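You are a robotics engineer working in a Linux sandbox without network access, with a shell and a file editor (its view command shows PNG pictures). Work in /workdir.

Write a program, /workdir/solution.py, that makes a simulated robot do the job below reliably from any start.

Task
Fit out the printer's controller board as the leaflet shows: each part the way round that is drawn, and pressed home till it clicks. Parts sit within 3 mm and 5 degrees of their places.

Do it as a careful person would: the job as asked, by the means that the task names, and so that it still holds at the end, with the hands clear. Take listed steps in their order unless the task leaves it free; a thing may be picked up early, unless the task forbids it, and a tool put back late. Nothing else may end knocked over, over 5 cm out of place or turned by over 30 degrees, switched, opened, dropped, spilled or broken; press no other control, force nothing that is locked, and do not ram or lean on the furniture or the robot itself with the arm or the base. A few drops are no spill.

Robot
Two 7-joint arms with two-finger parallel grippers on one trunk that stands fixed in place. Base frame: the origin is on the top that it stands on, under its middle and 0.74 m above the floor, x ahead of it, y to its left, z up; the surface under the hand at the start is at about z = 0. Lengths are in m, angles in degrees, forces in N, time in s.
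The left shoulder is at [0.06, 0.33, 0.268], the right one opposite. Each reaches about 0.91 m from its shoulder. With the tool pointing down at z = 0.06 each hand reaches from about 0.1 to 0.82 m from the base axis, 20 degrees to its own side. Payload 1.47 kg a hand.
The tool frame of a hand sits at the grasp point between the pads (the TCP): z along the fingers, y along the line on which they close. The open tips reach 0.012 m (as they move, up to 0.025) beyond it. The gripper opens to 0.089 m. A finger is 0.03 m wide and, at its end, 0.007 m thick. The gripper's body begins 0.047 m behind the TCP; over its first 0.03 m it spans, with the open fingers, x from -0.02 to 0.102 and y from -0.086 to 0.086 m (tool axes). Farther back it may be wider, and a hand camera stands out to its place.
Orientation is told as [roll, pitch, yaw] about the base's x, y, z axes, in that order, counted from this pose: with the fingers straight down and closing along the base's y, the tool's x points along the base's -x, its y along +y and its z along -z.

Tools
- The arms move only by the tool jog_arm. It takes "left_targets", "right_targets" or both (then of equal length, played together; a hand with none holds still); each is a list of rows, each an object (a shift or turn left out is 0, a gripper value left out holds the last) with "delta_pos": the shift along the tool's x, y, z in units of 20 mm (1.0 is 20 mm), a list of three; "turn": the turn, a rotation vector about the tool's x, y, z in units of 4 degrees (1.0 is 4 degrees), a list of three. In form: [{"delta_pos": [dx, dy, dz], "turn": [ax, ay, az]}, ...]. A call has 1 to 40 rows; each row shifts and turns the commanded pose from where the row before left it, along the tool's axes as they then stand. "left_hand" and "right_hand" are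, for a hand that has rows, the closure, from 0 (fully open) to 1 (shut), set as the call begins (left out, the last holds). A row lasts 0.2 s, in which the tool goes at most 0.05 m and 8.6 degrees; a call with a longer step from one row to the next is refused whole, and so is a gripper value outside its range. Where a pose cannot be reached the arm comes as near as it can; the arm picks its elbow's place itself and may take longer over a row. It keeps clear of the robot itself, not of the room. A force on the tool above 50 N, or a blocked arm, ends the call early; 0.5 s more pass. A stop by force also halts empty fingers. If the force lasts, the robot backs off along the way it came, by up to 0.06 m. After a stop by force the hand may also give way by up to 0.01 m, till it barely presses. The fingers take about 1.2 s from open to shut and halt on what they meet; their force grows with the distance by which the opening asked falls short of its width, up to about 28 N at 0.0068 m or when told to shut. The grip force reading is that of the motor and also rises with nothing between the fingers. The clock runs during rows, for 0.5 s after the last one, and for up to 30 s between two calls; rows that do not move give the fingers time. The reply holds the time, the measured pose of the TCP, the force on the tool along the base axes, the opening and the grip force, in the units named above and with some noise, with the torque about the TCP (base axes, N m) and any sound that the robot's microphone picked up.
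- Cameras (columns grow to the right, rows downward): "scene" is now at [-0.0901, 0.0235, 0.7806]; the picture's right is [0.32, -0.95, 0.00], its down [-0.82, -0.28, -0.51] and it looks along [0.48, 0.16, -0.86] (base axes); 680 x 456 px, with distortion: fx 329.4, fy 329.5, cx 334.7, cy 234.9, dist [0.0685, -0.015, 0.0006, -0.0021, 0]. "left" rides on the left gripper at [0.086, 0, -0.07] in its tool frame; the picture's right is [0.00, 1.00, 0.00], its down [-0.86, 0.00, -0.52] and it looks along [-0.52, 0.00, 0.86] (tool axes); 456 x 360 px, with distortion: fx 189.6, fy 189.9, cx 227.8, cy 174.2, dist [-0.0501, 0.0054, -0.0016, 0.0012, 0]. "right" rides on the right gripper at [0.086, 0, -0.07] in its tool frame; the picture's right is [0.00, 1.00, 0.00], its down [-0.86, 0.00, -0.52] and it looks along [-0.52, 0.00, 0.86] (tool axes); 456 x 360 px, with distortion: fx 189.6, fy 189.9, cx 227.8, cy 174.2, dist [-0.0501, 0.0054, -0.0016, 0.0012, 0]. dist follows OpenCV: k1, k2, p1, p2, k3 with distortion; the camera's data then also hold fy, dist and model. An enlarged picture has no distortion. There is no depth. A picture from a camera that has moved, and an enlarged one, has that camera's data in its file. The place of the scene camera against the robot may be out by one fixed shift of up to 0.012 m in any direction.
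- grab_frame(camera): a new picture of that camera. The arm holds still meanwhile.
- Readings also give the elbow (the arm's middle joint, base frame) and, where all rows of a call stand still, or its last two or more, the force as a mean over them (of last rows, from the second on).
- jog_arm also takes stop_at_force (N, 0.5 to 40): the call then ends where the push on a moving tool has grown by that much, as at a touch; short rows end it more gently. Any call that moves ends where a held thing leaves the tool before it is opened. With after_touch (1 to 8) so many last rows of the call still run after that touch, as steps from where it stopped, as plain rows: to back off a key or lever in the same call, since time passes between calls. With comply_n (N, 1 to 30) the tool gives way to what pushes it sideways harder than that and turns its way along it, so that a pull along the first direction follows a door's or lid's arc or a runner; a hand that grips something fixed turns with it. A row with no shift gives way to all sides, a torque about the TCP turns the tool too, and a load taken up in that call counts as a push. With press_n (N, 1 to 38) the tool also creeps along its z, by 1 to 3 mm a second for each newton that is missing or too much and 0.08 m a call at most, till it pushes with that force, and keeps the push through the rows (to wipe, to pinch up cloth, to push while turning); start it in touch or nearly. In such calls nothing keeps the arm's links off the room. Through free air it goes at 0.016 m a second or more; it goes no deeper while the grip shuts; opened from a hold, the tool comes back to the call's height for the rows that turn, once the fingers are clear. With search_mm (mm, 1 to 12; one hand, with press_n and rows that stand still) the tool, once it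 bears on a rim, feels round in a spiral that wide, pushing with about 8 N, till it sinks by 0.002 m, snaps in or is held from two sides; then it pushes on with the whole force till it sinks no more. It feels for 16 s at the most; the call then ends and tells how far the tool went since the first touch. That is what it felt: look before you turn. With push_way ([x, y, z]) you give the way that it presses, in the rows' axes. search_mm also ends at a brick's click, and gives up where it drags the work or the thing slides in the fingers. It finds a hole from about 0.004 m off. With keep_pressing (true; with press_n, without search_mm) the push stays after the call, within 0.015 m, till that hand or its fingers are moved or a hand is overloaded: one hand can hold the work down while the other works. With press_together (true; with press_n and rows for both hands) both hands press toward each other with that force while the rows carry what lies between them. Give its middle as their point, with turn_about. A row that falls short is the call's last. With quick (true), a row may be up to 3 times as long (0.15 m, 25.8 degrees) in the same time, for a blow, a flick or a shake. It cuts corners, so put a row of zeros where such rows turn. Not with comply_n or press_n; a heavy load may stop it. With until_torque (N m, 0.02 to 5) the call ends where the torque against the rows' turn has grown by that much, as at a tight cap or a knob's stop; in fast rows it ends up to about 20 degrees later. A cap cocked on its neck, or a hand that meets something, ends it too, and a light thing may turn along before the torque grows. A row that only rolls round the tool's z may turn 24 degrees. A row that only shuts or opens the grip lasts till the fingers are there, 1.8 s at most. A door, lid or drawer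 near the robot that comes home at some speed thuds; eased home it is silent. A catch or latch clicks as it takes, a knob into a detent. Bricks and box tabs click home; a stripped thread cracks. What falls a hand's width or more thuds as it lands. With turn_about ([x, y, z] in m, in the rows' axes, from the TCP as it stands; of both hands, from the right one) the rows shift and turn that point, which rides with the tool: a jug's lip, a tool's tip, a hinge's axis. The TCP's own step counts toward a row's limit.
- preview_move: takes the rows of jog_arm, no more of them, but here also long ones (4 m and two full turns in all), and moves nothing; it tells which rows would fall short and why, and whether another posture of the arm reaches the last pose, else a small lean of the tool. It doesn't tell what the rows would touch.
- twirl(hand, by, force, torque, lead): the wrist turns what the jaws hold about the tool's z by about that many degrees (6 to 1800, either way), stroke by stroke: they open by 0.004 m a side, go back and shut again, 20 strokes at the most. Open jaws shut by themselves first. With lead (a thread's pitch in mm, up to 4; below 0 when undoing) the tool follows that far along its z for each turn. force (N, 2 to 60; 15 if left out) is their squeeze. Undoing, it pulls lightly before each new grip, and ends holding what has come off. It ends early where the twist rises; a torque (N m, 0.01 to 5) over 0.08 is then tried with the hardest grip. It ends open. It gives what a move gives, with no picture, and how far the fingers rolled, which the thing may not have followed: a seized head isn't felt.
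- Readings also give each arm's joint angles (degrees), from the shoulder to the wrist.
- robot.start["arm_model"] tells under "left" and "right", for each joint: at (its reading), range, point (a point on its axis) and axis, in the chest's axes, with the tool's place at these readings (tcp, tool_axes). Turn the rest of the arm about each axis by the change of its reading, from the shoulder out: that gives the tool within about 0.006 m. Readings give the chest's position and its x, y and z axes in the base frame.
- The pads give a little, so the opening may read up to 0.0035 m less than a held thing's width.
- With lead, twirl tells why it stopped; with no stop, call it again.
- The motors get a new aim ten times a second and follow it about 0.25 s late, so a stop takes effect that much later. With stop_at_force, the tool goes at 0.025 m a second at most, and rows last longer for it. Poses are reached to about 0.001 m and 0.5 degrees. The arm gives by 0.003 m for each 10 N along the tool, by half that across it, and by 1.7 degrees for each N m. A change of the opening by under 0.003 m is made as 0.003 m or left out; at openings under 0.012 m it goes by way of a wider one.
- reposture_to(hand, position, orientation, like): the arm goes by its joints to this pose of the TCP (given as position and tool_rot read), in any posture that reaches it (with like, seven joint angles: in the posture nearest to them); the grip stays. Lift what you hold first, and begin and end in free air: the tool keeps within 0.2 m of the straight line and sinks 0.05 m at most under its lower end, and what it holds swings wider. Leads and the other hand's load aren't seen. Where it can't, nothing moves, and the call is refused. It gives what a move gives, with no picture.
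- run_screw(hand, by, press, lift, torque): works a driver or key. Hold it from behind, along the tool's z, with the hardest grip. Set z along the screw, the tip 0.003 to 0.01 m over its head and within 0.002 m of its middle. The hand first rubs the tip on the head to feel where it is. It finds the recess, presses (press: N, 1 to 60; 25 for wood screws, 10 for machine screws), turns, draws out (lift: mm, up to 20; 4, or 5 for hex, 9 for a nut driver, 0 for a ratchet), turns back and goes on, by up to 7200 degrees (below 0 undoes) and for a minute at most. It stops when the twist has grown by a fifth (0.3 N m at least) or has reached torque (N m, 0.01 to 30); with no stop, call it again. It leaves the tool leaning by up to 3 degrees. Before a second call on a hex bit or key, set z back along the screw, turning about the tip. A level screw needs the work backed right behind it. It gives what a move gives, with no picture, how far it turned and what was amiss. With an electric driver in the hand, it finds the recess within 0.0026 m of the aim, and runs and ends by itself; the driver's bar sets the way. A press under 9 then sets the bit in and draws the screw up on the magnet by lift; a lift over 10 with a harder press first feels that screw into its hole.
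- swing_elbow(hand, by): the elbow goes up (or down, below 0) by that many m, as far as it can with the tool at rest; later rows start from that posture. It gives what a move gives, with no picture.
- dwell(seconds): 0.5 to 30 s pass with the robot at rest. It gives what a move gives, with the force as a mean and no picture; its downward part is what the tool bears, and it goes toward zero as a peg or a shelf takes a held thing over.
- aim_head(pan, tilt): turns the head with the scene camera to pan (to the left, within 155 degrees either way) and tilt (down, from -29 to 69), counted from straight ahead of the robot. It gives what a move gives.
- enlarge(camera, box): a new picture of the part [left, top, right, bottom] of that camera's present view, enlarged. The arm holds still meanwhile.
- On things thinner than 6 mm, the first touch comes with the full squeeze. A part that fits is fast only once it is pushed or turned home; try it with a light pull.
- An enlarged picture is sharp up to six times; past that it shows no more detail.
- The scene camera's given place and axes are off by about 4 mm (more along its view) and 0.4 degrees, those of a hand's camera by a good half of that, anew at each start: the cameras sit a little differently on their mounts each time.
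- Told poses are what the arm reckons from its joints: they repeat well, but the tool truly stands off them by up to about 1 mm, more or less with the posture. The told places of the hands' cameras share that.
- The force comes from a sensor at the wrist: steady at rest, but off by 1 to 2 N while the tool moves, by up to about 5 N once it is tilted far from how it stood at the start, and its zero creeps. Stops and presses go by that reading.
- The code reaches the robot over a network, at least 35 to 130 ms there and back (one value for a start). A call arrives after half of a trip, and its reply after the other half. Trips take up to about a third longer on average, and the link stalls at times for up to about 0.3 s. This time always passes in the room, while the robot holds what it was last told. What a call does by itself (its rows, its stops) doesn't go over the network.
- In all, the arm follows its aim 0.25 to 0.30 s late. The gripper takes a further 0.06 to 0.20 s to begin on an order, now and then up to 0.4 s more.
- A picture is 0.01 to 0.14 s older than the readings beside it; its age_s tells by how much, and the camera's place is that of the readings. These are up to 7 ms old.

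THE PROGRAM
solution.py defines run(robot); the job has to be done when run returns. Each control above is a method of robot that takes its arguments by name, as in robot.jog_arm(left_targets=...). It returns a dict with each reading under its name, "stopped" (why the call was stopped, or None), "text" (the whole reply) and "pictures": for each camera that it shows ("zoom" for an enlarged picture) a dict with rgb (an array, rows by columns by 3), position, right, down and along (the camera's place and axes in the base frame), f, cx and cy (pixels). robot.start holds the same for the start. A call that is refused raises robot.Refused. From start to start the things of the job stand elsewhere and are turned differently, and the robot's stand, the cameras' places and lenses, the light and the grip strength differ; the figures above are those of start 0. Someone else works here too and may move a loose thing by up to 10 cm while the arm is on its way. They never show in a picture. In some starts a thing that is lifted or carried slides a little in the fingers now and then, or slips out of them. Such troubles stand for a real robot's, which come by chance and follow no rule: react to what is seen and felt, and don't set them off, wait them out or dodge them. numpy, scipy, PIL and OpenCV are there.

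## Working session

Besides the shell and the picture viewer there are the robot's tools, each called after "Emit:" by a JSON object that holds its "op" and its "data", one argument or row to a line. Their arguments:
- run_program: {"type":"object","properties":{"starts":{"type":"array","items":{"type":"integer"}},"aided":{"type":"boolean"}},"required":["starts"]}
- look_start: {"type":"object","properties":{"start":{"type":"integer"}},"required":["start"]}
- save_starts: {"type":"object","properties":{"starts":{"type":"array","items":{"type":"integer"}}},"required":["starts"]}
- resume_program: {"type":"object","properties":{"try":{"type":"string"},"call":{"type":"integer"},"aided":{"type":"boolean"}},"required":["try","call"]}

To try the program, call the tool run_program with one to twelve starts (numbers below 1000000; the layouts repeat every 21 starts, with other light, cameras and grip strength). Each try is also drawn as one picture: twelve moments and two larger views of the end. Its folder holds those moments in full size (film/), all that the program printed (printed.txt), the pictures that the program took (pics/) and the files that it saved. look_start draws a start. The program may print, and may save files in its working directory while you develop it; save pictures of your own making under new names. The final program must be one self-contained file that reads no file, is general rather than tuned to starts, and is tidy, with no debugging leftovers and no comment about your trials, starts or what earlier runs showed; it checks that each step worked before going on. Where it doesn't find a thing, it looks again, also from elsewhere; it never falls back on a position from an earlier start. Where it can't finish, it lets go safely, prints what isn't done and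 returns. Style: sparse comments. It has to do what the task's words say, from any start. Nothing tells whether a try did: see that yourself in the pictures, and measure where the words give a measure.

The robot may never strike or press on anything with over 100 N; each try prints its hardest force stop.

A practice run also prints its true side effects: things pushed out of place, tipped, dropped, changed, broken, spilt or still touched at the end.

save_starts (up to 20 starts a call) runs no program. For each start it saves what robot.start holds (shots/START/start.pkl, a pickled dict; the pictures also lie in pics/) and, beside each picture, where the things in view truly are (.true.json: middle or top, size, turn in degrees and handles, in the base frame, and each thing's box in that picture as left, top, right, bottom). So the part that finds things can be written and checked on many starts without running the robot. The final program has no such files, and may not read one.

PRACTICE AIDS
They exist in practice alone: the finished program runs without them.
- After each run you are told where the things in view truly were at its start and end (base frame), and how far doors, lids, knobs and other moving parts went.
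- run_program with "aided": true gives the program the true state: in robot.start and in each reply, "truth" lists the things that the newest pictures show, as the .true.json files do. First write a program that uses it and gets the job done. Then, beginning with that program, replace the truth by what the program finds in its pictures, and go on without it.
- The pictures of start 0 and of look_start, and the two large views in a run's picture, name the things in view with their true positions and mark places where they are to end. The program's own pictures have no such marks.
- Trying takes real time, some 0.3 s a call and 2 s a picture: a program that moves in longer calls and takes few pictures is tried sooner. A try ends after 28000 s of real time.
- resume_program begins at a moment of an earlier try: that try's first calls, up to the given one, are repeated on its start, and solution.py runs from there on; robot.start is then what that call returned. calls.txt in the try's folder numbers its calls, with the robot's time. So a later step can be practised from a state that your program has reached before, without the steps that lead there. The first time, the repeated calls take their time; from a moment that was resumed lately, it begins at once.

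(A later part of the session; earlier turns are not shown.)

```bash
cd /workdir && cat src/k_skills.py src/j_look.py
```

```text
# ---------------------------------------------------------------- handling

def depth(thing, grip):
    """How far a thing reaches in between the fingers."""
    inmost = apply(grip.held, corners(thing.shape.lo, thing.shape.hi))[:, 2].min()
    return min(tip_reach(grip.width) - inmost, 0.03)


def shut(arm, thing, grip):
    """Closes the fingers on a thing and makes sure that they have it; one that lay astray may be had anyhow."""
    arm.grip(grip.width - 0.0033 if thin(thing) else 0)
    note('shut', arm.hand, thing.kind.name, arm.width * 1000, 'for', grip.width * 1000, 'F', arm.reading('grip_force'), arm.force, diff(thing.T @ inv(grip.held), arm.T))  #D
    anyhow, wider = thing.astray and not thing.kind.large, 0.002 + 0.002 * thing.kind.large
    if not arm.squeezes or not (arm.width > 1.2 * MM if anyhow else -min(0.004, grip.width / 2) < arm.width - grip.width < wider):
        raise Trouble(f'the fingers did not close on the {thing.kind.name}')
    thing.rebase(arm)
    thing.own[1, 3] += (apply(grip.held, thing.shape.middle) - apply(thing.own, thing.shape.middle))[1]
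    arm.holds_at, thing.misses, thing.proven = arm.width, 0, True
    arm.rig.last_seen.pop(thing.kind, None)


def lift(arm):
    """Lifts the load, aslant if something overhangs it, and by feel if it may be caught."""
    thing, space = arm.load, arm.space()
    pts = apply(thing.own, thing.shape.rough.edges[:, :3])
    balls = np.vstack([hand_balls(arm.width), np.c_[pts, np.zeros(len(pts))]])
    ways = sorted(disc_of_shifts(0.6, 0.3) + Z, key=norm)
    way = next((way for way in ways if space.room(place(shifted(arm.T, spaced(0.012, 0.1, 0.007)[:, None] * way), balls)).min() > MM), Z)
    top = shifted(arm.T, 0.1 * way)
    if (thing.astray or norm(way) > 1) and arm.feel(shifted(arm.T, 0.04 * way), 0.004, 7):
        raise arm.rig.lose(thing, 'is caught')
    arm.toward(top, step=0.02)


def pick(way, thing, first):
    """Takes up a loose thing; the hand is over it, and first is a picture from there."""
    arm, grip, kind = way.arm, way.grip, thing.kind
    over = backed(thing.T @ inv(grip.held), 0.105)
    if gap(arm.T, over) > 0.008:
        arm.go(over, tolerance=4, still=0)
    arm.go(backed(thing.T @ inv(grip.held), depth(thing, grip) + 0.008 + 0.006 * thing.astray), width=way.opening)
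    pics = [first, arm.look(thing.middle, thing.shape.radius + 0.008)]
    keep('pick ' + thing.kind.name, pics[1], tool=arm.T, T0=thing.T, first=bare(first))  #D
    if thing.base:
        thing.T = shake_in(pics[1], thing, 2.5)
    lean = 0.7 if thing.lies_flat else 3
    found = sharpen(pics, thing, doubt((3, 3, 1.5 if thing.level is None else 0.6), (lean, lean, 5)))
    if found < (0.25 if thing.astray else 0.4):
        raise Trouble(f'the {kind.name} has moved')
    thing.proven |= found > 0.55
    target = thing.T @ inv(grip.held)
    touch = thing.lies_flat and lowest(target, grip.width) < thing.level + 0.0015
    if arm.feel(backed(target, 0.002 * touch), 0.004, 5):
        note('met', diff(target, arm.T), depth(thing, grip) * 1000)  #D
        if not thing.astray or gap(arm.T, target) > depth(thing, grip) - 0.002:
            raise Trouble('the fingers met something')
        target, touch = backed(arm.T, 0.0005), False
    elif touch and arm.feel(shifted(target, -0.003 * Z), 0.0008, 3):
        ground = lowest(arm.T, arm.width) - thing.level
        note('touch', diff(target, arm.T), ground * 1000, arm.force, v=2)  #D
        if ground > 0.0025:
            raise Trouble('the fingers met something')
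        target, thing.T = shifted(target, ground * Z), shifted(thing.T, ground * Z)
    if not thin(thing) and (touch or gap(arm.T, target) > 1.3 * MM):
        arm.go(target)
    shut(arm, thing, grip)
    lift(arm)
    check_load(arm)


def rake(way, thing):
    """Slides a thing into the open with a finger tip."""
    arm, rig = way.arm, way.arm.rig
    on_board, believed = thing.middle[2] > DECK, thing.middle
    anchor = rig.board if on_board else thing
    spot = apply(inv(anchor.T), believed)
    note('rake', thing.kind.name, thing.middle * 1000, arm.hand)  #D
    arm.travel(way.q)
    arm.grip(OPEN)
    look_around(arm, thing)
    if norm(thing.middle - believed) > 0.005:
        return
    _, over, start, end, out = shifted(way.path, (apply(anchor.T, spot) - believed) * (1, 1, 0))
    shift = (end - start)[:3, 3]
    arm.go(over, tolerance=3, width=way.opening, still=4)
    arm.go(shifted(start, 0.018 * Z))
    touched = arm.feel(shifted(start, -0.004 * way.on_top * Z), 0.001, 3)
    note('on', touched, diff(start, arm.T), arm.force)  #D
    if way.on_top and touched:
        arm.move(shifted(arm.aim, shift), step=0.002, press_n=5, push_way=(-arm.T[2, :3]).tolist())
    elif not way.on_top:
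        arm.feel(shifted(arm.aim, shift + 0.0006 * touched * Z), 0.002, 4)
    note('raked', diff(end, arm.T), arm.force)  #D
    thing.T = shifted(thing.T, (arm.T - start)[:3, 3] * (1, 1, 0))
    arm.toward(shifted(arm.T, (out[2, 3] - arm.T[2, 3]) * Z))
    if not (way.on_top and touched and thing.lies_flat) or on_board and overhang(rig.board, thing.middle) > -0.008:
        thing.proven = True
        raise rig.lose(thing, 'has been moved')


def fetch(rig, plan):
    """Has a close look at a loose part, and takes it up if the plan for it still holds."""
    kind = plan.kind
    if missing(rig, kind):
        search(rig, kind)
    loose = [thing for thing in rig.all(kind) if thing.base is not rig.board]
    for thing in loose:
        thing.settle()
        if thing.misses > (0 if thing.astray else 1):
            raise rig.lose(thing.base or thing, 'has to be looked at anew')
    loose = [thing for thing in loose if thing.astray] or loose
    if kind is CARD and loose[0].base and loose[0].vague:
        read_card(rig, loose[0])
    thing, way = plan.pick(sorted(loose, key=lambda thing: (thing.misses, thing.vague, norm(thing.middle - rig.board.middle))))
    if not kind.large and not thing.base and (len(rig.tried) > 2 - thing.astray or not way and (thing.astray or rig.troubles > 1)):
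        rig.tried.clear()
        rig.board.settle()
        raked = raking(rig, thing)
        if raked:
            return rake(raked, thing)
    if not way:
        thing.misses += rig.troubles > 5
        raise Trouble(f'there is no way to take up a {kind.name}')
    note('way', kind.name, thing.middle * 1000, way.arm.hand, 'open', way.opening * 1000, way.grip.width * 1000, 'tilt', np.degrees(np.arccos(-(thing.T @ inv(way.grip.held))[2, 2].clip(-1, 1))))  #D
    arm, believed, vague = way.arm, thing.T, thing.vague
    arm.travel(way.q)
    first = look_around(arm, thing)
    path = np.array([backed(thing.T @ inv(way.grip.held), by) for by in (0.105, 0.05, 0)])
    way = reach(arm, thing, way.grip)
    if way and gap(arm.T, path[0]) < 0.04 and angle(arm.T, path[0]) < 20 and arm.space(thing).along(arm.q, path, way.opening) is not None:
        thing.misses += 1
        rig.tried.append(path[-1])
        pick(way, thing, first)
        rig.tried.clear()
    elif gap(believed, thing.T) < 0.002 and angle(believed, thing.T) < 3:
        arm.barred.append(arm.q)
        raise Trouble(f'the {kind.name} can not be taken up from here')
    elif not vague and gap(believed, thing.T) > 0.008:
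        thing.misses += 1


def hand_over(giver, q, way):
    """Passes the part to the other hand, which takes it by its top."""
    thing, taker, grip = giver.load, way.arm, way.grip
    giver.travel(q)
    if check_load(giver):
        return
    taker.travel(way.q)
    thing.misses += 1
    first = taker.look(thing.middle, thing.shape.radius + 0.012)
    keep('meet ' + thing.kind.name, first, tool=taker.T, T0=thing.T)  #D
    seen = Thing(thing.kind, shake_in(first, thing, 6), level=None)
    spread = doubt((1.5, 1.5, 1.5), (1.5, 1.5, 1.5))
    sharpen([first.of(thing)], seen, spread)
    taker.go(backed(seen.T @ inv(grip.held), depth(seen, grip) + 0.007), width=way.opening)
    pic = taker.look(seen.middle, seen.shape.radius + 0.008)
    keep('take ' + thing.kind.name, pic, tool=taker.T, T0=seen.T)  #D
    if sharpen([first.of(thing), pic.of(thing)], seen, spread) < 0.3:
        raise Trouble(f'the {thing.kind.name} is not where the other hand should have it')
    note('meet', diff(thing.T, seen.T), v=2)  #D
    target = seen.T @ inv(grip.held)
    if taker.feel(target, 0.003, 4):
        raise Trouble('the hands met')
    if gap(taker.T, target) > 1.3 * MM:
        taker.go(target)
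    thing.T = seen.T
    shut(taker, thing, grip)
    giver.grip(giver.width + 0.008)
    giver.back_off(0.09)
    check_load(taker)


def put_down(arm, plan, onward=True):
    """Lays the load on a free place on the table."""
    thing, kind = arm.load, arm.load.kind
    found = onward and plan.lay_by(arm, thing, arm.hold) or plan.lay_by(arm, thing, arm.hold, False)
    if not found:
        raise Trouble(f'there is no place to lay the {kind.name} down')
    rest, there, way = found
    note('lay', kind.name, there[:3, 3] * 1000, 'up', there[2, :3], 'tool', (there @ inv(thing.own))[2, 2])  #D
    tool = there @ inv(thing.own)
    arm.travel(way.q)
    check_load(arm)
    low = min(lowest(tool, arm.width), apply(tool @ thing.own, thing.shape.edges[:, :3])[:, 2].min())
    arm.go(shifted(tool, ((0.025 if thing.astray else 0.008) - low) * Z), tolerance=3)
    arm.feel(shifted(tool, (-0.006 - low) * Z), 0.001, 3)
    thing.base, thing.own, thing.level, thing.misses = None, rest, 0.0, 0
    arm.grip(way.opening)
    arm.back_off(0.1)


# ---------------------------------------------------------------- fitting

def push(arm, forces, zero, sink, rocking=None):
    """Pushes straight down, harder step by step, till a click is heard or the tool has sunk so far; returns how far it sank.

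    rocking is a frame about which the tool tips to and fro at each step, which frees a part that is wedged.
    """
    clicks, start = arm.rig.clicks, arm.T[2, 3]
    for force, rock in itertools.product(forces, range(1 + (rocking is not None))):
        stopped = arm.rock(rocking, 2) if rock else arm.bear(force, zero)
        note('rock' if rock else 'push', force, arm.force - zero, (arm.T[2, 3] - start) * 1000, arm.rig.clicks - clicks, v=2)  #D
        if stopped or arm.rig.clicks > clicks or start - arm.T[2, 3] > sink:
            break
    return start - arm.T[2, 3]


def lower(arm, by, zero):
    """Lowers the load by so much at most, giving way to the side, till it bears firmly or clicks."""
    clicks, floor = arm.rig.clicks, arm.T[2, 3] - by
    for _ in range(6):
        touched = arm.feel(shifted(arm.aim, (floor - arm.aim[2, 3]) * Z), 0.0008, 7)
        note('lower', touched, (arm.T[2, 3] - floor) * 1000, arm.force - zero, v=2)  #D
        if not touched or arm.rig.clicks > clicks or push(arm, (9, 12), zero, 0.0015) < 0.0009 or arm.rig.clicks > clicks:
            return


def press_home(arm, thing):
    """Presses on a part that stands in its seat with the shut fingers; returns whether it clicked or is felt to be home."""
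    kind, clicks = thing.kind, arm.rig.clicks
    top = 0.0075 if kind is BRIDGE else kind.shape.hi[2]
    turns = thing.T @ pose(rot(2, np.arange(0, 360, 90)) @ DOWN, (top + tip_reach(0)) * Z)
    home = turns[angle(turns, arm.T).argmin()]
    for attempt in range(3):
        arm.go(backed(home, kind.travel + 0.003))
        arm.grip(0)
        zero = arm.force
        touched = arm.feel(backed(home, -0.002), 0.0008, 3)
        proud = arm.T[2, 3] - home[2, 3]
        note('proud', kind.name, proud * 1000, touched, diff(home, arm.T))  #D
        if not touched or proud > kind.travel - 0.0005:
            return False
        if attempt:
            proud -= push(arm, (12, 20, 28, 36), zero, proud + 0.0015, shifted(thing.T, (top + proud) * Z))
        if arm.rig.clicks == clicks:
            proud -= push(arm, (15, 23, 30, 36, 41, 45, 48, 51)[3 * bool(attempt):], zero, proud + 0.0025)
        note('pressed', kind.name, proud * 1000, arm.rig.clicks - clicks)  #D
        arm.relax()
        if arm.rig.clicks > clicks:
            return True
    return abs(proud) < 0.0012


class Fitting:
    """The fitting of the part that an arm holds into the seat at T."""

    def __init__(self, arm, T):
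        self.arm, self.thing, self.kind, self.board = arm, arm.load, arm.load.kind, arm.rig.board
        self.seat = inv(self.board.T) @ T
        self.clicks, self.zero = arm.rig.clicks, None

    @property
    def rim(self):
        return self.board.T @ shifted(self.seat, self.kind.travel * Z)

    @property
    def height(self):
        """How far the part's foot is above the rim."""
        return (self.thing.T - self.rim)[2, 3]

    @property
    def clicked(self):
        return self.arm.rig.clicks > self.clicks

    def over(self, height, aside=np.zeros(3)):
        """The pose of the tool that holds the part so high over the rim, and so far aside in the board's axes."""
        return shifted(self.rim, self.board.T[:3, :3] @ (aside + height * Z)) @ inv(self.thing.own)

    def close_up(self):
        pic = self.arm.look(apply(self.rim, 0.01 * Z), self.kind.shape.radius + 0.018)
        keep('seat ' + self.kind.name, pic, T0=self.board.T, tool=self.arm.T, held=self.thing.own, seat=self.seat)  #D
        return pic

    def fit_board(self, pics, spread):
        pics[-1].blockers[self.thing] = self.thing.shape, self.thing.T
        if sharpen(pics, self.board, spread) < 0.35 and not self.kind.large:
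            raise Trouble('the board is not where it was')

    def land(self, wide):
        """Sets the foot on the rim, beside the seat: that gives the depth, which one camera can't tell closely.

        Returns False if the part has moved in the fingers.
        """
        arm, thing, beside = self.arm, self.thing, self.kind.beside
        leeway = 0.004 * (thing.misses > 1)
        arm.go(self.over(0.009 + leeway, beside), still=2)
        self.zero, close = arm.force, self.close_up()
        if check_load(arm, close):
            return False
        self.fit_board([wide, close], doubt((1, 1, 0.7), (0.15, 0.15, 0.5)))
        arm.go(self.over(0.007 + leeway, beside))
        if not arm.feel(self.over(-0.004 - leeway, beside), 0.0006, 2.5) or self.height > 0.0055 + leeway:
            raise Trouble(f'the {self.kind.name} does not land on the rim of its seat')
        note('rim', self.kind.name, arm.hand, self.height * 1000)  #D
        sight = thing.middle - close.eye
        shifts = -self.height * np.linspace(sight / sight[2], Z, 9)
        if abs(self.height) > 1.3 * MM:
            view = self.close_up().of(thing).window(thing.middle, thing.shape.radius + 0.008, 0.22 * thing.shape.step)
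            note('rim shift', (slide(view, self.kind.detail, thing.T, shifts)[1] - thing.T)[:3, 3] * 1000, 'sight', shifts[0] * 1000)  #D
            thing.T = slide(view, self.kind.detail, thing.T, shifts)[1]
        else:
            thing.T = shifted(thing.T, shifts[0])
        return True

    def enter(self, nudge):
        """Lines the part up with its seat and pushes it in as far as the fingers' hold allows; returns whether it stands."""
        arm, thing, kind = self.arm, self.thing, self.kind
        close = self.close_up()
        sharpen([close], thing, doubt((1, 0.5, 0.05), (1, 2, 1), arm.T[:3, :3]))
        self.fit_board([close], doubt((1, 1, 0), (0, 0, 0.15)))
        aside = nudge * unit((inv(self.board.T) @ arm.T)[:3, 0] * (1, 1, 0))
        arm.jog([shifted(arm.aim, (0.002 - self.height) * Z), self.over(0.002, aside)])
        note('aim', diff(self.over(0.002, aside), arm.T), v=2)  #D
        lower(arm, kind.travel + 0.004, self.zero)
        note('lowered', kind.name, self.height * 1000, 'of', kind.travel * 1000, diff(self.over(self.height), arm.T), arm.force - self.zero, arm.rig.clicks - self.clicks)  #D
        bite = max(0.6 * MM, kind.travel - 0.008)
        for _ in range(3):
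            if not self.clicked and kind is not PILLAR and self.height < -bite:
                if self.height > -3 * MM:
                    push(arm, (15, 18, 21, 24), self.zero, self.height + 3.3 * MM, self.rim)
                else:
                    push(arm, (17,), self.zero, 1)
            arm.relax()
            if self.clicked:
                return True
            check_load(arm)
            note('in', kind.name, self.height * 1000, diff(self.board.T @ self.seat, thing.T))  #D
            if not -2.5 * MM < self.height < -bite:
                break
        enough = kind.travel - 3 * MM if kind is PILLAR else max(bite, 1.7 * MM)
        return enough < -self.height < kind.travel + 3 * MM and thing.T[2, 2] > (0.9995 if kind.large else 0.99)

    def let_go(self):
        """Leaves the part in its seat, and presses it home unless it has clicked or needs no pressing."""
        arm, thing = self.arm, self.thing
        inmost, standing = depth(thing, arm.hold), thing.T
        thing.base, thing.own = self.board, self.seat
        try:
            arm.grip(arm.width + 0.005)
            if not self.clicked and self.kind is not PILLAR:
                arm.back_off(inmost + 0.005)
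                if not press_home(arm, thing):
                    raise Trouble(f'the {self.kind.name} does not click home')
        except Trouble:
            thing.base, thing.own, thing.level, thing.misses = None, standing, None, 0
            raise
        finally:
            arm.back_off(0.08)


def peek(arm):
    """Shifts a wide load across the board, so that the hand's camera sees past it."""
    space, across = arm.space(other=arm.other.q), arm.rig.board.T[:3, 1]
    for turn, by in itertools.product((0, 25, -25), (0.07, -0.12, 0.045, -0.08)):
        path = between(arm.T, shifted(arm.T @ pose(rot(2, turn)), by * across), np.linspace(0, 1, 4))
        if space.room(place(path, arm.balls())).min() > 0.01 and space.along(arm.q, path, arm.width) is not None:
            return arm.toward(path[-1])


def insert(arm, T, q):
    """Sets the load into its seat, which is at T, and presses it home."""
    fitting, thing, kind = Fitting(arm, T), arm.load, arm.load.kind
    arm.travel(q)
    above, slid = arm.T, check_load(arm)
    if kind.large:
        peek(arm)
    wide = find_board(arm, arm.rig.board.middle if kind.large else T[:3, 3])
    if slid or gap(above, fitting.over(0.07)) > 0.025 or angle(above, fitting.over(0)) > 10:
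        return
    if kind.large:
        arm.toward(above, still=0)
    thing.misses += 1
    if not fitting.land(wide):
        return arm.back_off(0.062)
    nudge = 1.6 * MM if thing.misses == 2 else 0.9 * MM
    if not any(fitting.enter(side * nudge) for side in (0, 1, -1)):
        arm.toward(shifted(arm.T, (0.005 - min(fitting.height, 0)) * Z), step=0.004)
        raise Trouble(f'the {kind.name} does not go in')
    fitting.let_go()
    show('fitted', [(arm.look(thing.middle, kind.shape.radius + 0.01).of(thing), thing.shape, thing.T)])  #D
    note('FITTED', kind.name, [(t['name'], t['centre'], t['yaw'], t['tilt']) for t in _D['truth'] if norm(np.array(t['centre']) - thing.middle) < 0.012], thing.middle * 1000, heading(thing.T))  #D


# ---------------------------------------------------------------- close looks

def follow_up(rig, pic, thing, radius):
    """Finds a thing again near where it was; returns whether it is there, or may be there but hidden."""
    kind, before = thing.kind, thing.middle
    view, shape = (unblocked(rig, pic.of(thing), kind), kind.bulk) if thing.astray else (pic.of(thing), thing.shape)
    enough, spread = 1.15 if kind is BOARD else 0.2 if thing.astray else 0.55, doubt((3, 3, 1), (0.3, 0.3, 5))
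    finds = [refine(view, shape, shake_in(view, thing, 5), spread)]

    def poor(level):
        return max(mark / max(seen, 0.5) for mark, _, seen in finds) < level

    if thing.lies_flat and (thing.vague or not kind.large or poor(1.25 * enough)):
        rest, at = kind.rest_like(thing.T), np.r_[before[:2], thing.level]
        rests = [rest] + [other for other in kind.usual if angle(other @ kind.alike, rest).min() > 1]
        finds.append(locate(view, kind, at, radius, rests, 3 if kind.large else 4))
        if kind is BOARD:
            finds += [refine(view, kind.shape, finds[1][1] @ pose(p=pitch * X), spread) for pitch in (-0.028, 0.028)]
        if poor(1.2) and not thing.vague and kind in STEPS:
            finds.append(locate(view, kind, at, radius, kind.rests))
    mark, T, seen = max(finds, key=lambda find: find[0])
    note('again', kind.name, [round(float(f[0]), 2) for f in finds], seen, diff(thing.T, T), v=2)  #D
    if mark < enough * max(seen, 0.5):
        mark, T, seen = finds[0]
        if thing.vague or kind is not BOARD or mark < enough * max(seen, 0.15):
            keep('gone ' + kind.name, pic, T0=thing.T)  #D
            return not thing.vague and not kind.large and seen < 0.35
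    thing.T = min(T @ kind.alike, key=lambda T: angle(T, thing.T))
    if thing.vague and norm(thing.middle - before) < 0.03:
        skew = rig.skew
        rig.skews.append(skew + (thing.middle - before) * (1, 1, 0))
        for other in rig.things:
            if other.vague and not other.base and other is not thing:
                other.T = shifted(other.T, rig.skew - skew)
    thing.vague = False
    thing.settle()
    pic.blockers.update({other: (other.shape, other.T) for other in rig.things if other in pic.blockers})
    return True


def look_around(arm, thing):
    """Brings the places of a thing on the table and of its neighbours up to date; returns the picture."""
    rig, thing = arm.rig, thing.base or thing
    if thing.astray and norm(thing.middle - rig.board.middle) < 0.13:
        find_board(arm, thing.middle)
    pic = arm.look(thing.middle, max(0.08, thing.shape.radius + 0.04))
    if not follow_up(rig, pic, thing, 0.03):
        raise rig.lose(thing, 'is not where it was')
    for other in rig.things:
        near = norm(other.middle - thing.middle) < 0.05 + other.shape.radius + thing.shape.radius
        if near and other.vague and not other.base and other.kind is not LEAFLET and rate(pic.of(other), other.shape, other.T)[1] > 0.4:
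            follow_up(rig, pic, other, 0.02)
    return pic


def shake_in(pic, thing, by):
    """Shifts a thing across the view, by up to so many mm, to where it best matches the picture."""
    view = pic.of(thing).window(thing.middle, thing.shape.radius + by * MM, 0.4 * thing.shape.step)
    return slide(view, thing.kind.bulk if thing.astray else thing.shape, thing.T, disc_of_shifts(by * MM, 0.7 * MM) @ pic.T[:3, :3].T)[1]


def sharpen(pics, thing, spread, slack=1.2):
    """Fits a thing's pose closely to the pictures; returns the share of its edges that were found in the last."""
    views = [(pic.of(thing).window(thing.middle, thing.shape.radius + 0.006, 0.14 * MM), thing.kind.detail) for pic in pics]
    prior = thing.flattened(thing.level) if thing.lies_flat and spread[2].any() else thing.T
    T = fit(views, thing.T, spread, slack * MM, prior)[0]
    T, found = fit(views, T, spread, 0.5 * MM, prior)
    note('fit', thing.kind.name, found, diff(pose(p=thing.middle), pose(T[:3, :3] @ thing.T[:3, :3].T, apply(T, thing.shape.middle))), v=2)  #D
    show('fit ' + thing.kind.name, [(pics[-1].of(thing), thing.shape, T)], pics[-1].ground(pics[-1].size / 2.0, thing.middle[2]) if thing.kind.large else None, min(thing.shape.radius * 1.3, pics[-1].size[1] / 2 * pics[-1].pixel(thing.middle)))  #D
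    thing.T = T
    return found


def check_load(arm, pic=None):
    """Measures how the load sits in the fingers; returns whether it has slid or turned in them."""
    thing, R, before = arm.load, arm.T[:3, :3], arm.load.T
    shape = thing.kind.detail
    pic = pic or arm.look(thing.middle, shape.radius + 0.008)
    keep('held ' + thing.kind.name, pic, tool=arm.T, held=thing.own, q=arm.q)  #D
    view = pic.of(thing).window(thing.middle, shape.radius + 0.012, 0.22 * shape.step)
    view.blank(thing.middle[2])

    def judge(guess, spread):
        T, found = fit([(view, shape)], fit([(view, shape)], guess, spread, 0.8 * shape.step)[0], spread, 0.4 * MM, guess)
        return rate(view, shape, T)[0] + found - 0.011 * angle(T, before), T

    pivot, shifts = arm.T @ pose(p=0.016 * Z), np.arange(-6, 9, 0.5)[:, None] * MM * R[:, 2]
    slides = [slide(view, shape, T, shifts) for T in pivot @ pose(rot(1, np.arange(-40, 41, 4.0))) @ inv(pivot) @ before]
    guesses = []
    for _, T in sorted(slides, key=lambda t: 0.01 * angle(t[1], before) - t[0]):
        if len(guesses) < 4 and all(angle(T, other) > 6 for other in guesses):
            guesses.append(T)
    slid = max((judge(T, doubt((1.5, 0.4, 2), (1, 4, 1), R)) for T in guesses), key=lambda t: t[0])
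    stayed = judge(before, doubt((0.6, 0.4, 0.6), (1, 1.5, 1), R))
    note('held', thing.kind.name, 'stayed', stayed[0], 1.0, 'slid', slid[0], diff(arm.T @ pose(p=apply(thing.own, shape.middle)), pose(slid[1][:3, :3] @ thing.own[:3, :3].T, apply(slid[1], shape.middle))), v=2)  #D
    if slid[0] > stayed[0] + 0.15:
        thing.T = slid[1]
    sharpen([pic], thing, doubt((0.6, 0.4, 0.5), (1.5, 3, 1.5), R))
    return gap(thing.T, before) > 1.5 * MM or angle(thing.T, before) > 4


def read_card(rig, card):
    """Looks at one face of the card in its holder, to tell on which side the label is."""
    arm = vantage(rig, card.middle, 0.2, heading(card.T) + np.array([90, 65, 115, -90, -65, -115]))
    if not arm:
        raise Trouble('the card can not be looked at')
    look_around(arm, card)
    pic = arm.look(card.middle, 0.035)
    keep('card', pic, T0=card.T)  #D
    view = pic.window(card.middle, 0.03, 0.4 * MM)
    sides = [refine(view, card.shape, slide(view, card.shape, T, disc_of_shifts(0.005, MM))[1], doubt((2, 1, 0.5), (3, 1, 1), T[:3, :3]))
             for T in spun(card.base.T @ CARD_SLOT, card.shape, (0, 180))]
    mark, card.T, _ = max(sides, key=lambda side: side[0])
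    note('card', [round(s[0], 2) for s in sides], diff(card.base.T @ CARD_SLOT, card.T))  #D
    show('card', [(pic, card.shape, card.T)])  #D
    if mark < 0.3:
        raise rig.lose(card.base, 'does not show the card')
    card.vague = False


def find_board(arm, near):
    """Brings the board's pose up to date from over the given point; returns the picture."""
    rig, board = arm.rig, arm.rig.board
    for reach, radius in ((0.11, 0.025), (0.4, 0.13)):
        pic = arm.look(near, reach)
        keep('board', pic, T0=board.T)  #D
        if follow_up(rig, pic, board, radius):
            sharpen([pic], board, doubt((3, 3, 0.7), (0.15, 0.15, 2)))
            return pic
    mark, T, _ = sweep(rig.overview('scene').of(board, *rig.on_board()), BOARD, board.middle * (1, 1, 0), 0.3)
    if mark > 0.5:
        board.T, board.vague = T, True
    raise Trouble('the board is not where it was')
```

```bash
cd /workdir && awk '{print $1,$2,$4}' runs/036_start108/calls.txt | sed -n 500,1010p | awk '{ if ($3!=p) {printf "\n%s %s %s x", $1,$2,$3; p=$3} else printf "+" }' | head -220 | paste -sd' ' | fold -w 200; cat t95.py; cat dv.py
```

```text
 500 798.2 jog_arm x 501 802.1 reposture_to x++ 504 805.8 enlarge x 505 808.1 jog_arm x 506 839.2 reposture_to x+++++++++++++ 520 858.9 jog_arm x 521 890.8 reposture_to x 522 892.8 jog_arm x 523 892.9
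 enlarge x 524 895.8 jog_arm x++++ 529 907.9 reposture_to x+++ 533 916.1 enlarge x 534 919.0 jog_arm x 535 922.3 reposture_to x++ 538 927.2 aim_head x 539 927.3 enlarge x++++++++ 548 932.0 reposture_t
o x+ 550 934.5 jog_arm x 551 934.6 enlarge x+++++ 557 958.1 reposture_to x+ 559 961.4 jog_arm x 560 961.5 enlarge x 561 962.7 reposture_to x+ 563 965.9 jog_arm x 564 966.0 enlarge x 565 970.4 repostur
e_to x++++ 570 981.4 jog_arm x 571 981.5 enlarge x+++++ 577 993.7 reposture_to x++++ 582 1003.0 jog_arm x 583 1003.1 enlarge x+++++ 589 1016.2 reposture_to x 590 1017.1 jog_arm x 591 1017.2 enlarge x+
++++ 597 1038.5 reposture_to x++ 600 1042.9 jog_arm x 601 1043.0 enlarge x 602 1045.0 reposture_to x+++ 606 1051.5 jog_arm x 607 1051.6 enlarge x 608 1055.6 reposture_to x 609 1056.4 jog_arm x 610 105
6.5 enlarge x 611 1058.2 reposture_to x+ 613 1060.2 jog_arm x 614 1060.3 enlarge x 615 1064.4 reposture_to x 616 1065.2 jog_arm x 617 1065.3 enlarge x 618 1067.4 reposture_to x+++ 622 1074.2 jog_arm x
 623 1074.3 enlarge x 624 1079.9 reposture_to x++++ 629 1089.8 jog_arm x 630 1089.9 enlarge x+++++ 636 1104.2 reposture_to x++++ 641 1112.8 jog_arm x 642 1112.8 enlarge x+++++ 648 1126.7 reposture_to 
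x++ 651 1132.2 jog_arm x 652 1132.2 enlarge x+++++ 658 1157.4 reposture_to x 659 1158.3 jog_arm x 660 1158.4 enlarge x 661 1160.4 reposture_to x+++ 665 1166.9 jog_arm x 666 1167.0 enlarge x 667 1171.7
 reposture_to x+ 669 1175.5 aim_head x 670 1175.6 enlarge x++++++++ 679 1205.2 reposture_to x+ 681 1207.8 jog_arm x 682 1207.9 enlarge x 683 1210.8 jog_arm x++++ 688 1228.1 reposture_to x+++ 692 1234.
5 enlarge x 693 1238.1 jog_arm x 694 1239.8 reposture_to x+ 696 1242.7 aim_head x 697 1242.8 enlarge x++++++++ 706 1249.1 reposture_to x+ 708 1252.2 jog_arm x 709 1252.3 enlarge x+++++ 715 1279.0 repo
sture_to x+++ 719 1287.8 jog_arm x 720 1287.9 enlarge x 721 1291.0 reposture_to x++ 724 1297.1 jog_arm x 725 1297.2 enlarge x 726 1303.1 reposture_to x 727 1304.0 jog_arm x 728 1304.1 enlarge x+++++ 7
34 1318.4 reposture_to x++++ 739 1328.3 jog_arm x 740 1328.4 enlarge x+++++ 746 1346.5 reposture_to x++ 749 1353.8 jog_arm x 750 1353.9 enlarge x+++++ 756 1384.0 reposture_to x 757 1384.9 jog_arm x 75
8 1385.0 enlarge x 759 1387.3 reposture_to x++ 762 1393.4 jog_arm x 763 1393.5 enlarge x 764 1400.0 reposture_to x 765 1400.8 jog_arm x 766 1400.9 enlarge x 767 1402.3 reposture_to x+ 769 1404.8 jog_a
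rm x 770 1404.9 enlarge x 771 1410.6 reposture_to x 772 1411.4 jog_arm x 773 1411.5 enlarge x 774 1412.9 reposture_to x+ 776 1415.4 jog_arm x 777 1415.5 enlarge x 778 1421.6 reposture_to x+ 780 1424.0
 jog_arm x 781 1424.1 enlarge x+++++ 787 1447.6 reposture_to x 788 1449.2 jog_arm x 789 1449.3 enlarge x+++++ 795 1482.4 reposture_to x 796 1483.2 jog_arm x 797 1483.3 enlarge x 798 1485.4 reposture_t
o x++++ 803 1494.9 jog_arm x 804 1495.0 enlarge x 805 1501.2 reposture_to x++ 808 1505.8 aim_head x 809 1505.9 enlarge x++++++++ 818 1510.7 reposture_to x+ 820 1513.7 jog_arm x 821 1513.8 enlarge x+++
++ 827 1534.9 reposture_to x+ 829 1538.9 jog_arm x 830 1539.0 enlarge x+++++ 836 1571.3 reposture_to x+++ 840 1578.0 jog_arm x 841 1578.1 enlarge x 842 1581.2 reposture_to x+++ 846 1588.0 jog_arm x 84
7 1588.1 enlarge x 848 1594.5 reposture_to x 849 1596.2 jog_arm x 850 1596.3 enlarge x 851 1597.7 reposture_to x+ 853 1600.1 jog_arm x 854 1600.2 enlarge x 855 1631.4 reposture_to x+ 857 1633.8 jog_ar
m x 858 1633.9 enlarge x 859 1637.0 jog_arm x++++ 864 1653.6 reposture_to x+ 866 1654.8 enlarge x 867 1658.0 jog_arm x 868 1659.9 reposture_to x+++ 872 1666.8 aim_head x 873 1666.9 enlarge x++++++++ 8
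82 1672.2 reposture_to x 883 1673.0 jog_arm x 884 1673.1 enlarge x+++++ 890 1703.6 reposture_to x 891 1704.4 jog_arm x 892 1704.5 enlarge x 893 1706.6 reposture_to x+ 895 1709.0 jog_arm x 896 1709.1 e
nlarge x 897 1715.7 reposture_to x 898 1716.5 jog_arm x 899 1716.6 enlarge x+++++ 905 1739.1 reposture_to x++++++ 912 1753.4 jog_arm x 913 1753.5 enlarge x+++++ 919 1773.5 reposture_to x++++++ 926 178
6.8 jog_arm x 927 1786.8 enlarge x+++++ 933 1811.4 reposture_to x 934 1812.2 jog_arm x 935 1812.3 enlarge x 936 1814.2 reposture_to x+ 938 1816.2 jog_arm x 939 1816.2 enlarge x 940 1823.2 reposture_to
 x 941 1823.3 enlarge x 942 1825.8 jog_arm x 943 1825.8 enlarge x 944 1827.6 jog_arm x+++ 948 1833.9 enlarge x 949 1836.3 reposture_to x 950 1836.4 enlarge x 951 1838.3 jog_arm x+++ 955 1847.1 repostu
re_to x++++ 960 1854.8 enlarge x 961 1857.1 jog_arm x 962 1857.2 enlarge x 963 1859.4 jog_arm x++ 966 1862.8 enlarge x 967 1866.3 reposture_to x 968 1866.4 enlarge x 969 1869.2 reposture_to x+ 971 187
2.0 enlarge x 972 1873.4 jog_arm x 973 1873.5 enlarge x 974 1875.4 jog_arm x+++ 978 1879.9 enlarge x 979 1882.1 reposture_to x+++ 983 1887.6 enlarge x+ 985 1890.0 jog_arm x 986 1890.1 enlarge x 987 18
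91.7 jog_arm x+ 989 1895.2 enlarge x 990 1896.6 jog_arm x+++++ 996 1905.2 enlarge x 997 1906.5 jog_arm x++++++++ 1006 1922.8 reposture_to x 1007 1922.9 enlarge x 1008 1924.9 jog_arm x 1009 1925.0 enla
rge x
from dv import *
def load(f):
    d=json.load(open(f)); d['rgb']=cv2.imread(f[:-5]+'.png')[...,::-1]; return mk(d)
fs=sorted(glob.glob('runs/036_start100/pics/*_zoom.json'))
pics=[load(f) for f in fs[:26]]
for f,p in zip(fs,pics): print(os.path.basename(f),np.round(p.eye,3),np.round(p.T[:3,2],2),p.f)
pic=stitch(pics[4:13])
pic.balls=np.vstack([np.array(FOOT+MAST[:3])*MM*(1,1,1,.7)]+[b for h in HANDS for b in (column_balls(h),arm_balls(h,PARK))])
mark,T,_=sweep(pic,LEAFLET,np.array([0.4,0.05,0]),0.65)
print(mark,T.round(3))
G=T@inv(LEAFLET.usual[0])
print('leaflet corners',apply(T,[[-0.213,0,0],[0.213,0,0],[-0.213,0.3,0],[0.213,0.3,0]]).round(3))
print('driver in leaflet ground frame',apply(inv(G),[0.471,-0.062,0.011]).round(3))
pickle.dump(T,open('tmp/leaf16.pkl','wb'))
cv2.imwrite('tmp/o.jpg',core.sketch(pic,[(LEAFLET.shape,T)],None,0.5,900))
from core import *
import pickle,time
core_quiet=1
def mk(p):
    R=Rotation.from_matrix(np.array([p['right'],p['down'],p['along']]).T).as_matrix()
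    return Picture(np.ascontiguousarray(p['rgb']),p['f'],(p['cx'],p['cy']),pose(R,p['position']),{},np.zeros((0,4)))
def draw(pic,items,centre=None,half=0.022,size=330,text=None):
    if centre is None: centre=apply(items[0][1],items[0][0].middle)
    c=pic.project(centre); k=size/(2*half/pic.pixel(centre))
    M=np.array([[k,0,size/2-k*c[0]],[0,k,size/2-k*c[1]]])
    im=cv2.warpAffine(np.ascontiguousarray(pic.rgb[...,::-1]),M,(size,size),flags=cv2.INTER_CUBIC)
    for sh,T in items:
        pts,uv,n,l=pic.outline(sh,T); ok=pic.shows(pts)
        for p in uv[ok]*k+M[:,2]: cv2.circle(im,tuple(np.round(p*16).astype(int)),12,(255,0,255),-1,cv2.LINE_AA,4)
    if text: cv2.putText(im,text,(3,14),0,0.45,(0,255,255),1,cv2.LINE_AA)
    return im
def sheet(ims,name,cols=4):
    ims=list(ims)
    while len(ims)%cols: ims.append(np.zeros_like(ims[0]))
    cv2.imwrite(name,np.vstack([np.hstack(ims[i:i+cols]) for i in range(0,len(ims),cols)]),[1,90])
def survey(s):
    o=pickle.load(open(f'runs/012_start{s}/o.pkl','rb'))
    seen={}
    for r in o:
        for t in r['truth']: seen[(t['name'],tuple(t['centre']))]=t
    pic=stitch([mk(r['pictures']['zoom']) for r in o[1:10]])
    pic.balls=np.vstack([np.array(FOOT+MAST[:4])*MM]+[b for h in HANDS for b in (column_balls(h),arm_balls(h,np.array([-105,0,0,105,0,75,0.])))])
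    return pic,list(seen.values())
KINDS={k.name:k for k in STEPS+[BOARD,HOLDER,LEAFLET]}
NM={'motor driver':'driver','blue fuse':'fuse','yellow relay':'relay','radio module':'radio','memory card':'card','controller board':'board'}
import glob,json,core
def unkeep(f):
    d=pickle.load(open(f,'rb'))
    bl={i:((getattr(getattr(core,n),'shape',BARE_HOLDER) if isinstance(n,str) else fingers(n)),T) for i,(n,T) in enumerate(d['blockers'])}
    return Picture(cv2.imdecode(d['rgb'],1),d['f'],d['centre'],d['T'],bl,d['balls']),d
def truth(s):
    th={}
    for f in glob.glob(f'shots/{s%21}/pics/*.true.json'):
        for t in json.load(open(f))['things']: th[(t['name'],tuple(t['centre']))]=dict(t,name=NM.get(t['name'],t['name']))
    return list(th.values())
def overview(s):
    f=sorted(glob.glob(f'runs/*_start{s}/k*_overview.pkl'))
    return unkeep(f[-1])[0] if f else survey(s)[0]
class FakeRig(Rig):
    def __init__(self): self.things=[]; self.phantoms=[]; self.last_seen={}

class FakeRobot:
    def __init__(self,s): self.start=pickle.load(open(f'shots/{s%21}/start.pkl','rb'))
def world(s):
    rig=Rig(FakeRobot(s)); rig.things=[Thing(KINDS[n],T) for n,T in pickle.load(open(f'tmp/world{s}.pkl','rb'))]
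    tr=truth(s); off=[x for x in tr if x['name']=='board'][0]['centre']-rig.all(BOARD)[0].middle
    pic=overview(s); pic.blockers={t:(t.shape,t.T) for t in rig.things}; rig.bare=bare_places(rig,pic)
    for t in rig.things:
        t.T=shifted(t.T,off*(1,1,0)); r=min(t.kind.rests+[CARD_SLOT]*(t.kind is CARD),key=lambda r:norm(r[2,:3]-t.T[2,:3])); t.T[2,3]=r[2,3]
    for x in tr:
        K=KINDS.get(x['name'])
        if K and missing(rig,K) and not any(norm((t.middle-x['centre'])[:2])<0.025 for t in rig.things): rig.things.append(Thing(K,flat(*x['centre'][:2],x['yaw'])@K.usual[0]))
    for a in rig.arms: setq(a,PARK)
    return rig
def setq(a,q):
    T=forward(a.hand,q); a.rig.read.update({a.hand+'_joint angles':q,a.hand+'_position':T[:3,3],a.hand+'_tool_rot':Rotation.from_matrix(T[:3,:3]@DOWN).as_euler('xyz',degrees=True),a.hand+'_width':0.03})
import os
if 'SHOW' not in os.environ: core.show=core.keep=lambda *a,**k:None
os.environ.setdefault('LOG','tmp/dv.log')
```

```bash
cd /workdir && ls runs/036_start108 runs/036_start108/pics | head -30; ls runs/036_start108/pics/*_zoom.png | wc -l; grep -n enlarge runs/036_start108/calls.txt | awk -F: '{n++; print n, $2}' | sed -n 95,175p | cut -c1-40 | paste -sd'|' | fold -w 200; cat runs/036_start108/pics/$(ls runs/036_start108/pics | grep json | sed -n 20p)
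```

```text
runs/036_start108:
calls.txt
film
film.png
pics
printed.txt
solution.py

runs/036_start108/pics:
000_left.json
000_left.png
000_right.json
000_right.png
000_scene.json
000_scene.png
003_zoom.json
003_zoom.png
006_zoom.json
006_zoom.png
008_zoom.json
008_zoom.png
011_zoom.json
011_zoom.png
016_zoom.json
016_zoom.png
017_zoom.json
017_zoom.png
018_zoom.json
018_zoom.png
019_zoom.json
447
95 303 538.6 s enlarge|96 306 543.0 s enlarge|97 308 544.6 s enlarge|98 313 551.6 s enlarge|99 318 559.3 s enlarge|100 319 559.7 s enlarge|101 321 561.8 s enlarge|102 324 567.2 s enlarge|103 331 578.3
 s enlarge|104 343 597.0 s enlarge|105 345 599.3 s enlarge|106 349 604.5 s enlarge|107 351 606.7 s enlarge|108 352 607.1 s enlarge|109 354 609.3 s enlarge|110 357 614.8 s enlarge|111 367 633.2 s enlar
ge|112 380 653.3 s enlarge|113 381 654.4 s enlarge|114 386 663.2 s enlarge|115 388 665.0 s enlarge|116 392 670.4 s enlarge|117 394 673.0 s enlarge|118 395 673.3 s enlarge|119 397 676.2 s enlarge|120 4
00 682.0 s enlarge|121 415 707.1 s enlarge|122 420 714.8 s enlarge|123 421 714.9 s enlarge|124 422 715.0 s enlarge|125 423 715.1 s enlarge|126 424 715.2 s enlarge|127 425 715.4 s enlarge|128 426 715.5
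 s enlarge|129 427 715.6 s enlarge|130 428 715.7 s enlarge|131 432 723.1 s enlarge|132 433 723.2 s enlarge|133 434 723.3 s enlarge|134 435 723.4 s enlarge|135 436 723.5 s enlarge|136 437 723.6 s enlar
ge|137 441 730.1 s enlarge|138 442 730.2 s enlarge|139 443 730.3 s enlarge|140 444 730.4 s enlarge|141 445 730.5 s enlarge|142 446 730.6 s enlarge|143 449 733.5 s enlarge|144 450 733.6 s enlarge|145 4
51 733.7 s enlarge|146 452 733.8 s enlarge|147 453 733.9 s enlarge|148 454 734.0 s enlarge|149 457 739.1 s enlarge|150 459 741.3 s enlarge|151 463 746.8 s enlarge|152 466 751.8 s enlarge|153 468 754.3
 s enlarge|154 470 755.9 s enlarge|155 475 761.9 s enlarge|156 477 764.5 s enlarge|157 478 764.8 s enlarge|158 480 767.0 s enlarge|159 483 772.0 s enlarge|160 490 782.1 s enlarge|161 504 805.8 s enlar
ge|162 523 892.9 s enlarge|163 533 916.1 s enlarge|164 539 927.3 s enlarge|165 540 927.4 s enlarge|166 541 927.5 s enlarge|167 542 927.6 s enlarge|168 543 927.7 s enlarge|169 544 927.8 s enlarge|170 5
45 927.9 s enlarge|171 546 928.0 s enlarge|172 547 928.2 s enlarge|173 551 934.6 s enlarge|174 552 934.7 s enlarge|175 553 934.8 s enlarge
{"position": [0.502, 0.1314, 0.24], "right": [0.9821, 0.0078, -0.188], "down": [-0.0431, -0.9631, -0.2658], "along": [-0.1832, 0.2691, -0.9455], "f": 791.1, "cx": 231.7, "cy": 72.6, "age_s": 0.09}
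```

```bash
cd /workdir && cat > t99.py <<'E'
import cv2,numpy as np,sys,glob,os
run=sys.argv[1]; a,b=int(sys.argv[2]),int(sys.argv[3])
fs=[f for f in sorted(glob.glob(f'runs/{run}/pics/*_zoom.png'),key=lambda f:int(os.path.basename(f).split('_')[0])) if a<=int(os.path.basename(f).split('_')[0])<=b]
ims=[]
for f in fs:
    im=cv2.imread(f); k=300/max(im.shape[:2]); im=cv2.resize(im,None,fx=k,fy=k,interpolation=cv2.INTER_AREA)
    c=np.zeros((240,300,3),np.uint8); c[:min(240,im.shape[0]),:im.shape[1]]=im[:240]
    cv2.putText(c,os.path.basename(f)[:-9],(3,14),0,0.5,(0,255,255),1,cv2.LINE_AA); ims.append(c)
cols=5
while len(ims)%cols: ims.append(np.zeros_like(ims[0]))
cv2.imwrite('tmp/o.jpg',np.vstack([np.hstack(ims[i:i+cols]) for i in range(0,len(ims),cols)]),[1,88])
print(len(fs))
E
python t99.py 036_start108 455 535
```

```text
39
```

View /workdir/tmp/o.jpg

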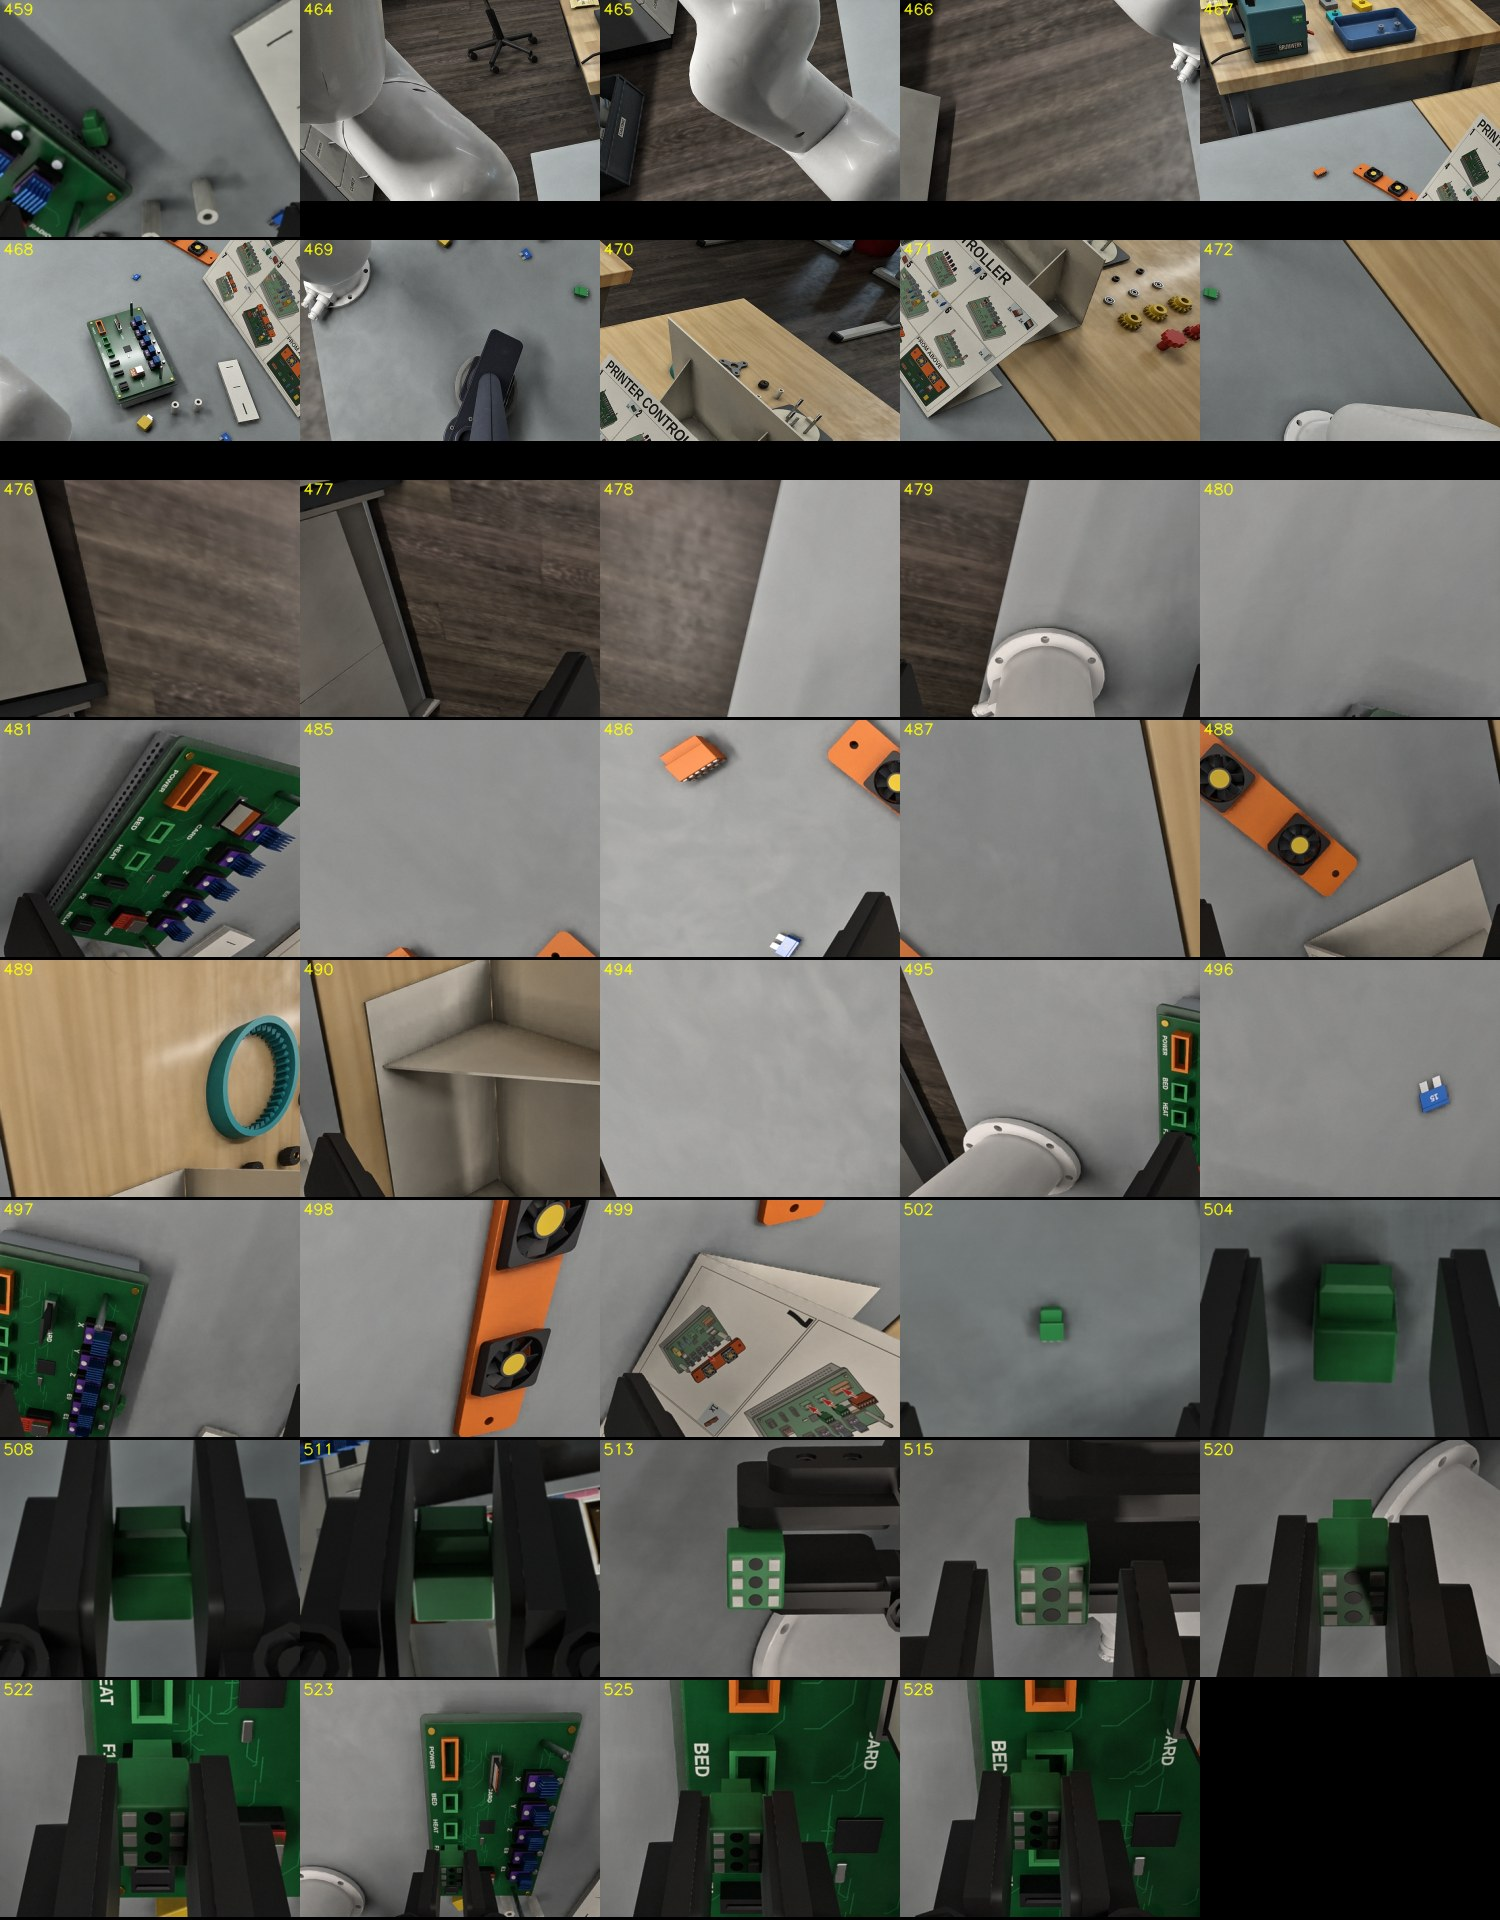

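```bash
cd /workdir && python t99.py 036_start108 535 700
```

```text
57
```

View /workdir/tmp/o.jpg

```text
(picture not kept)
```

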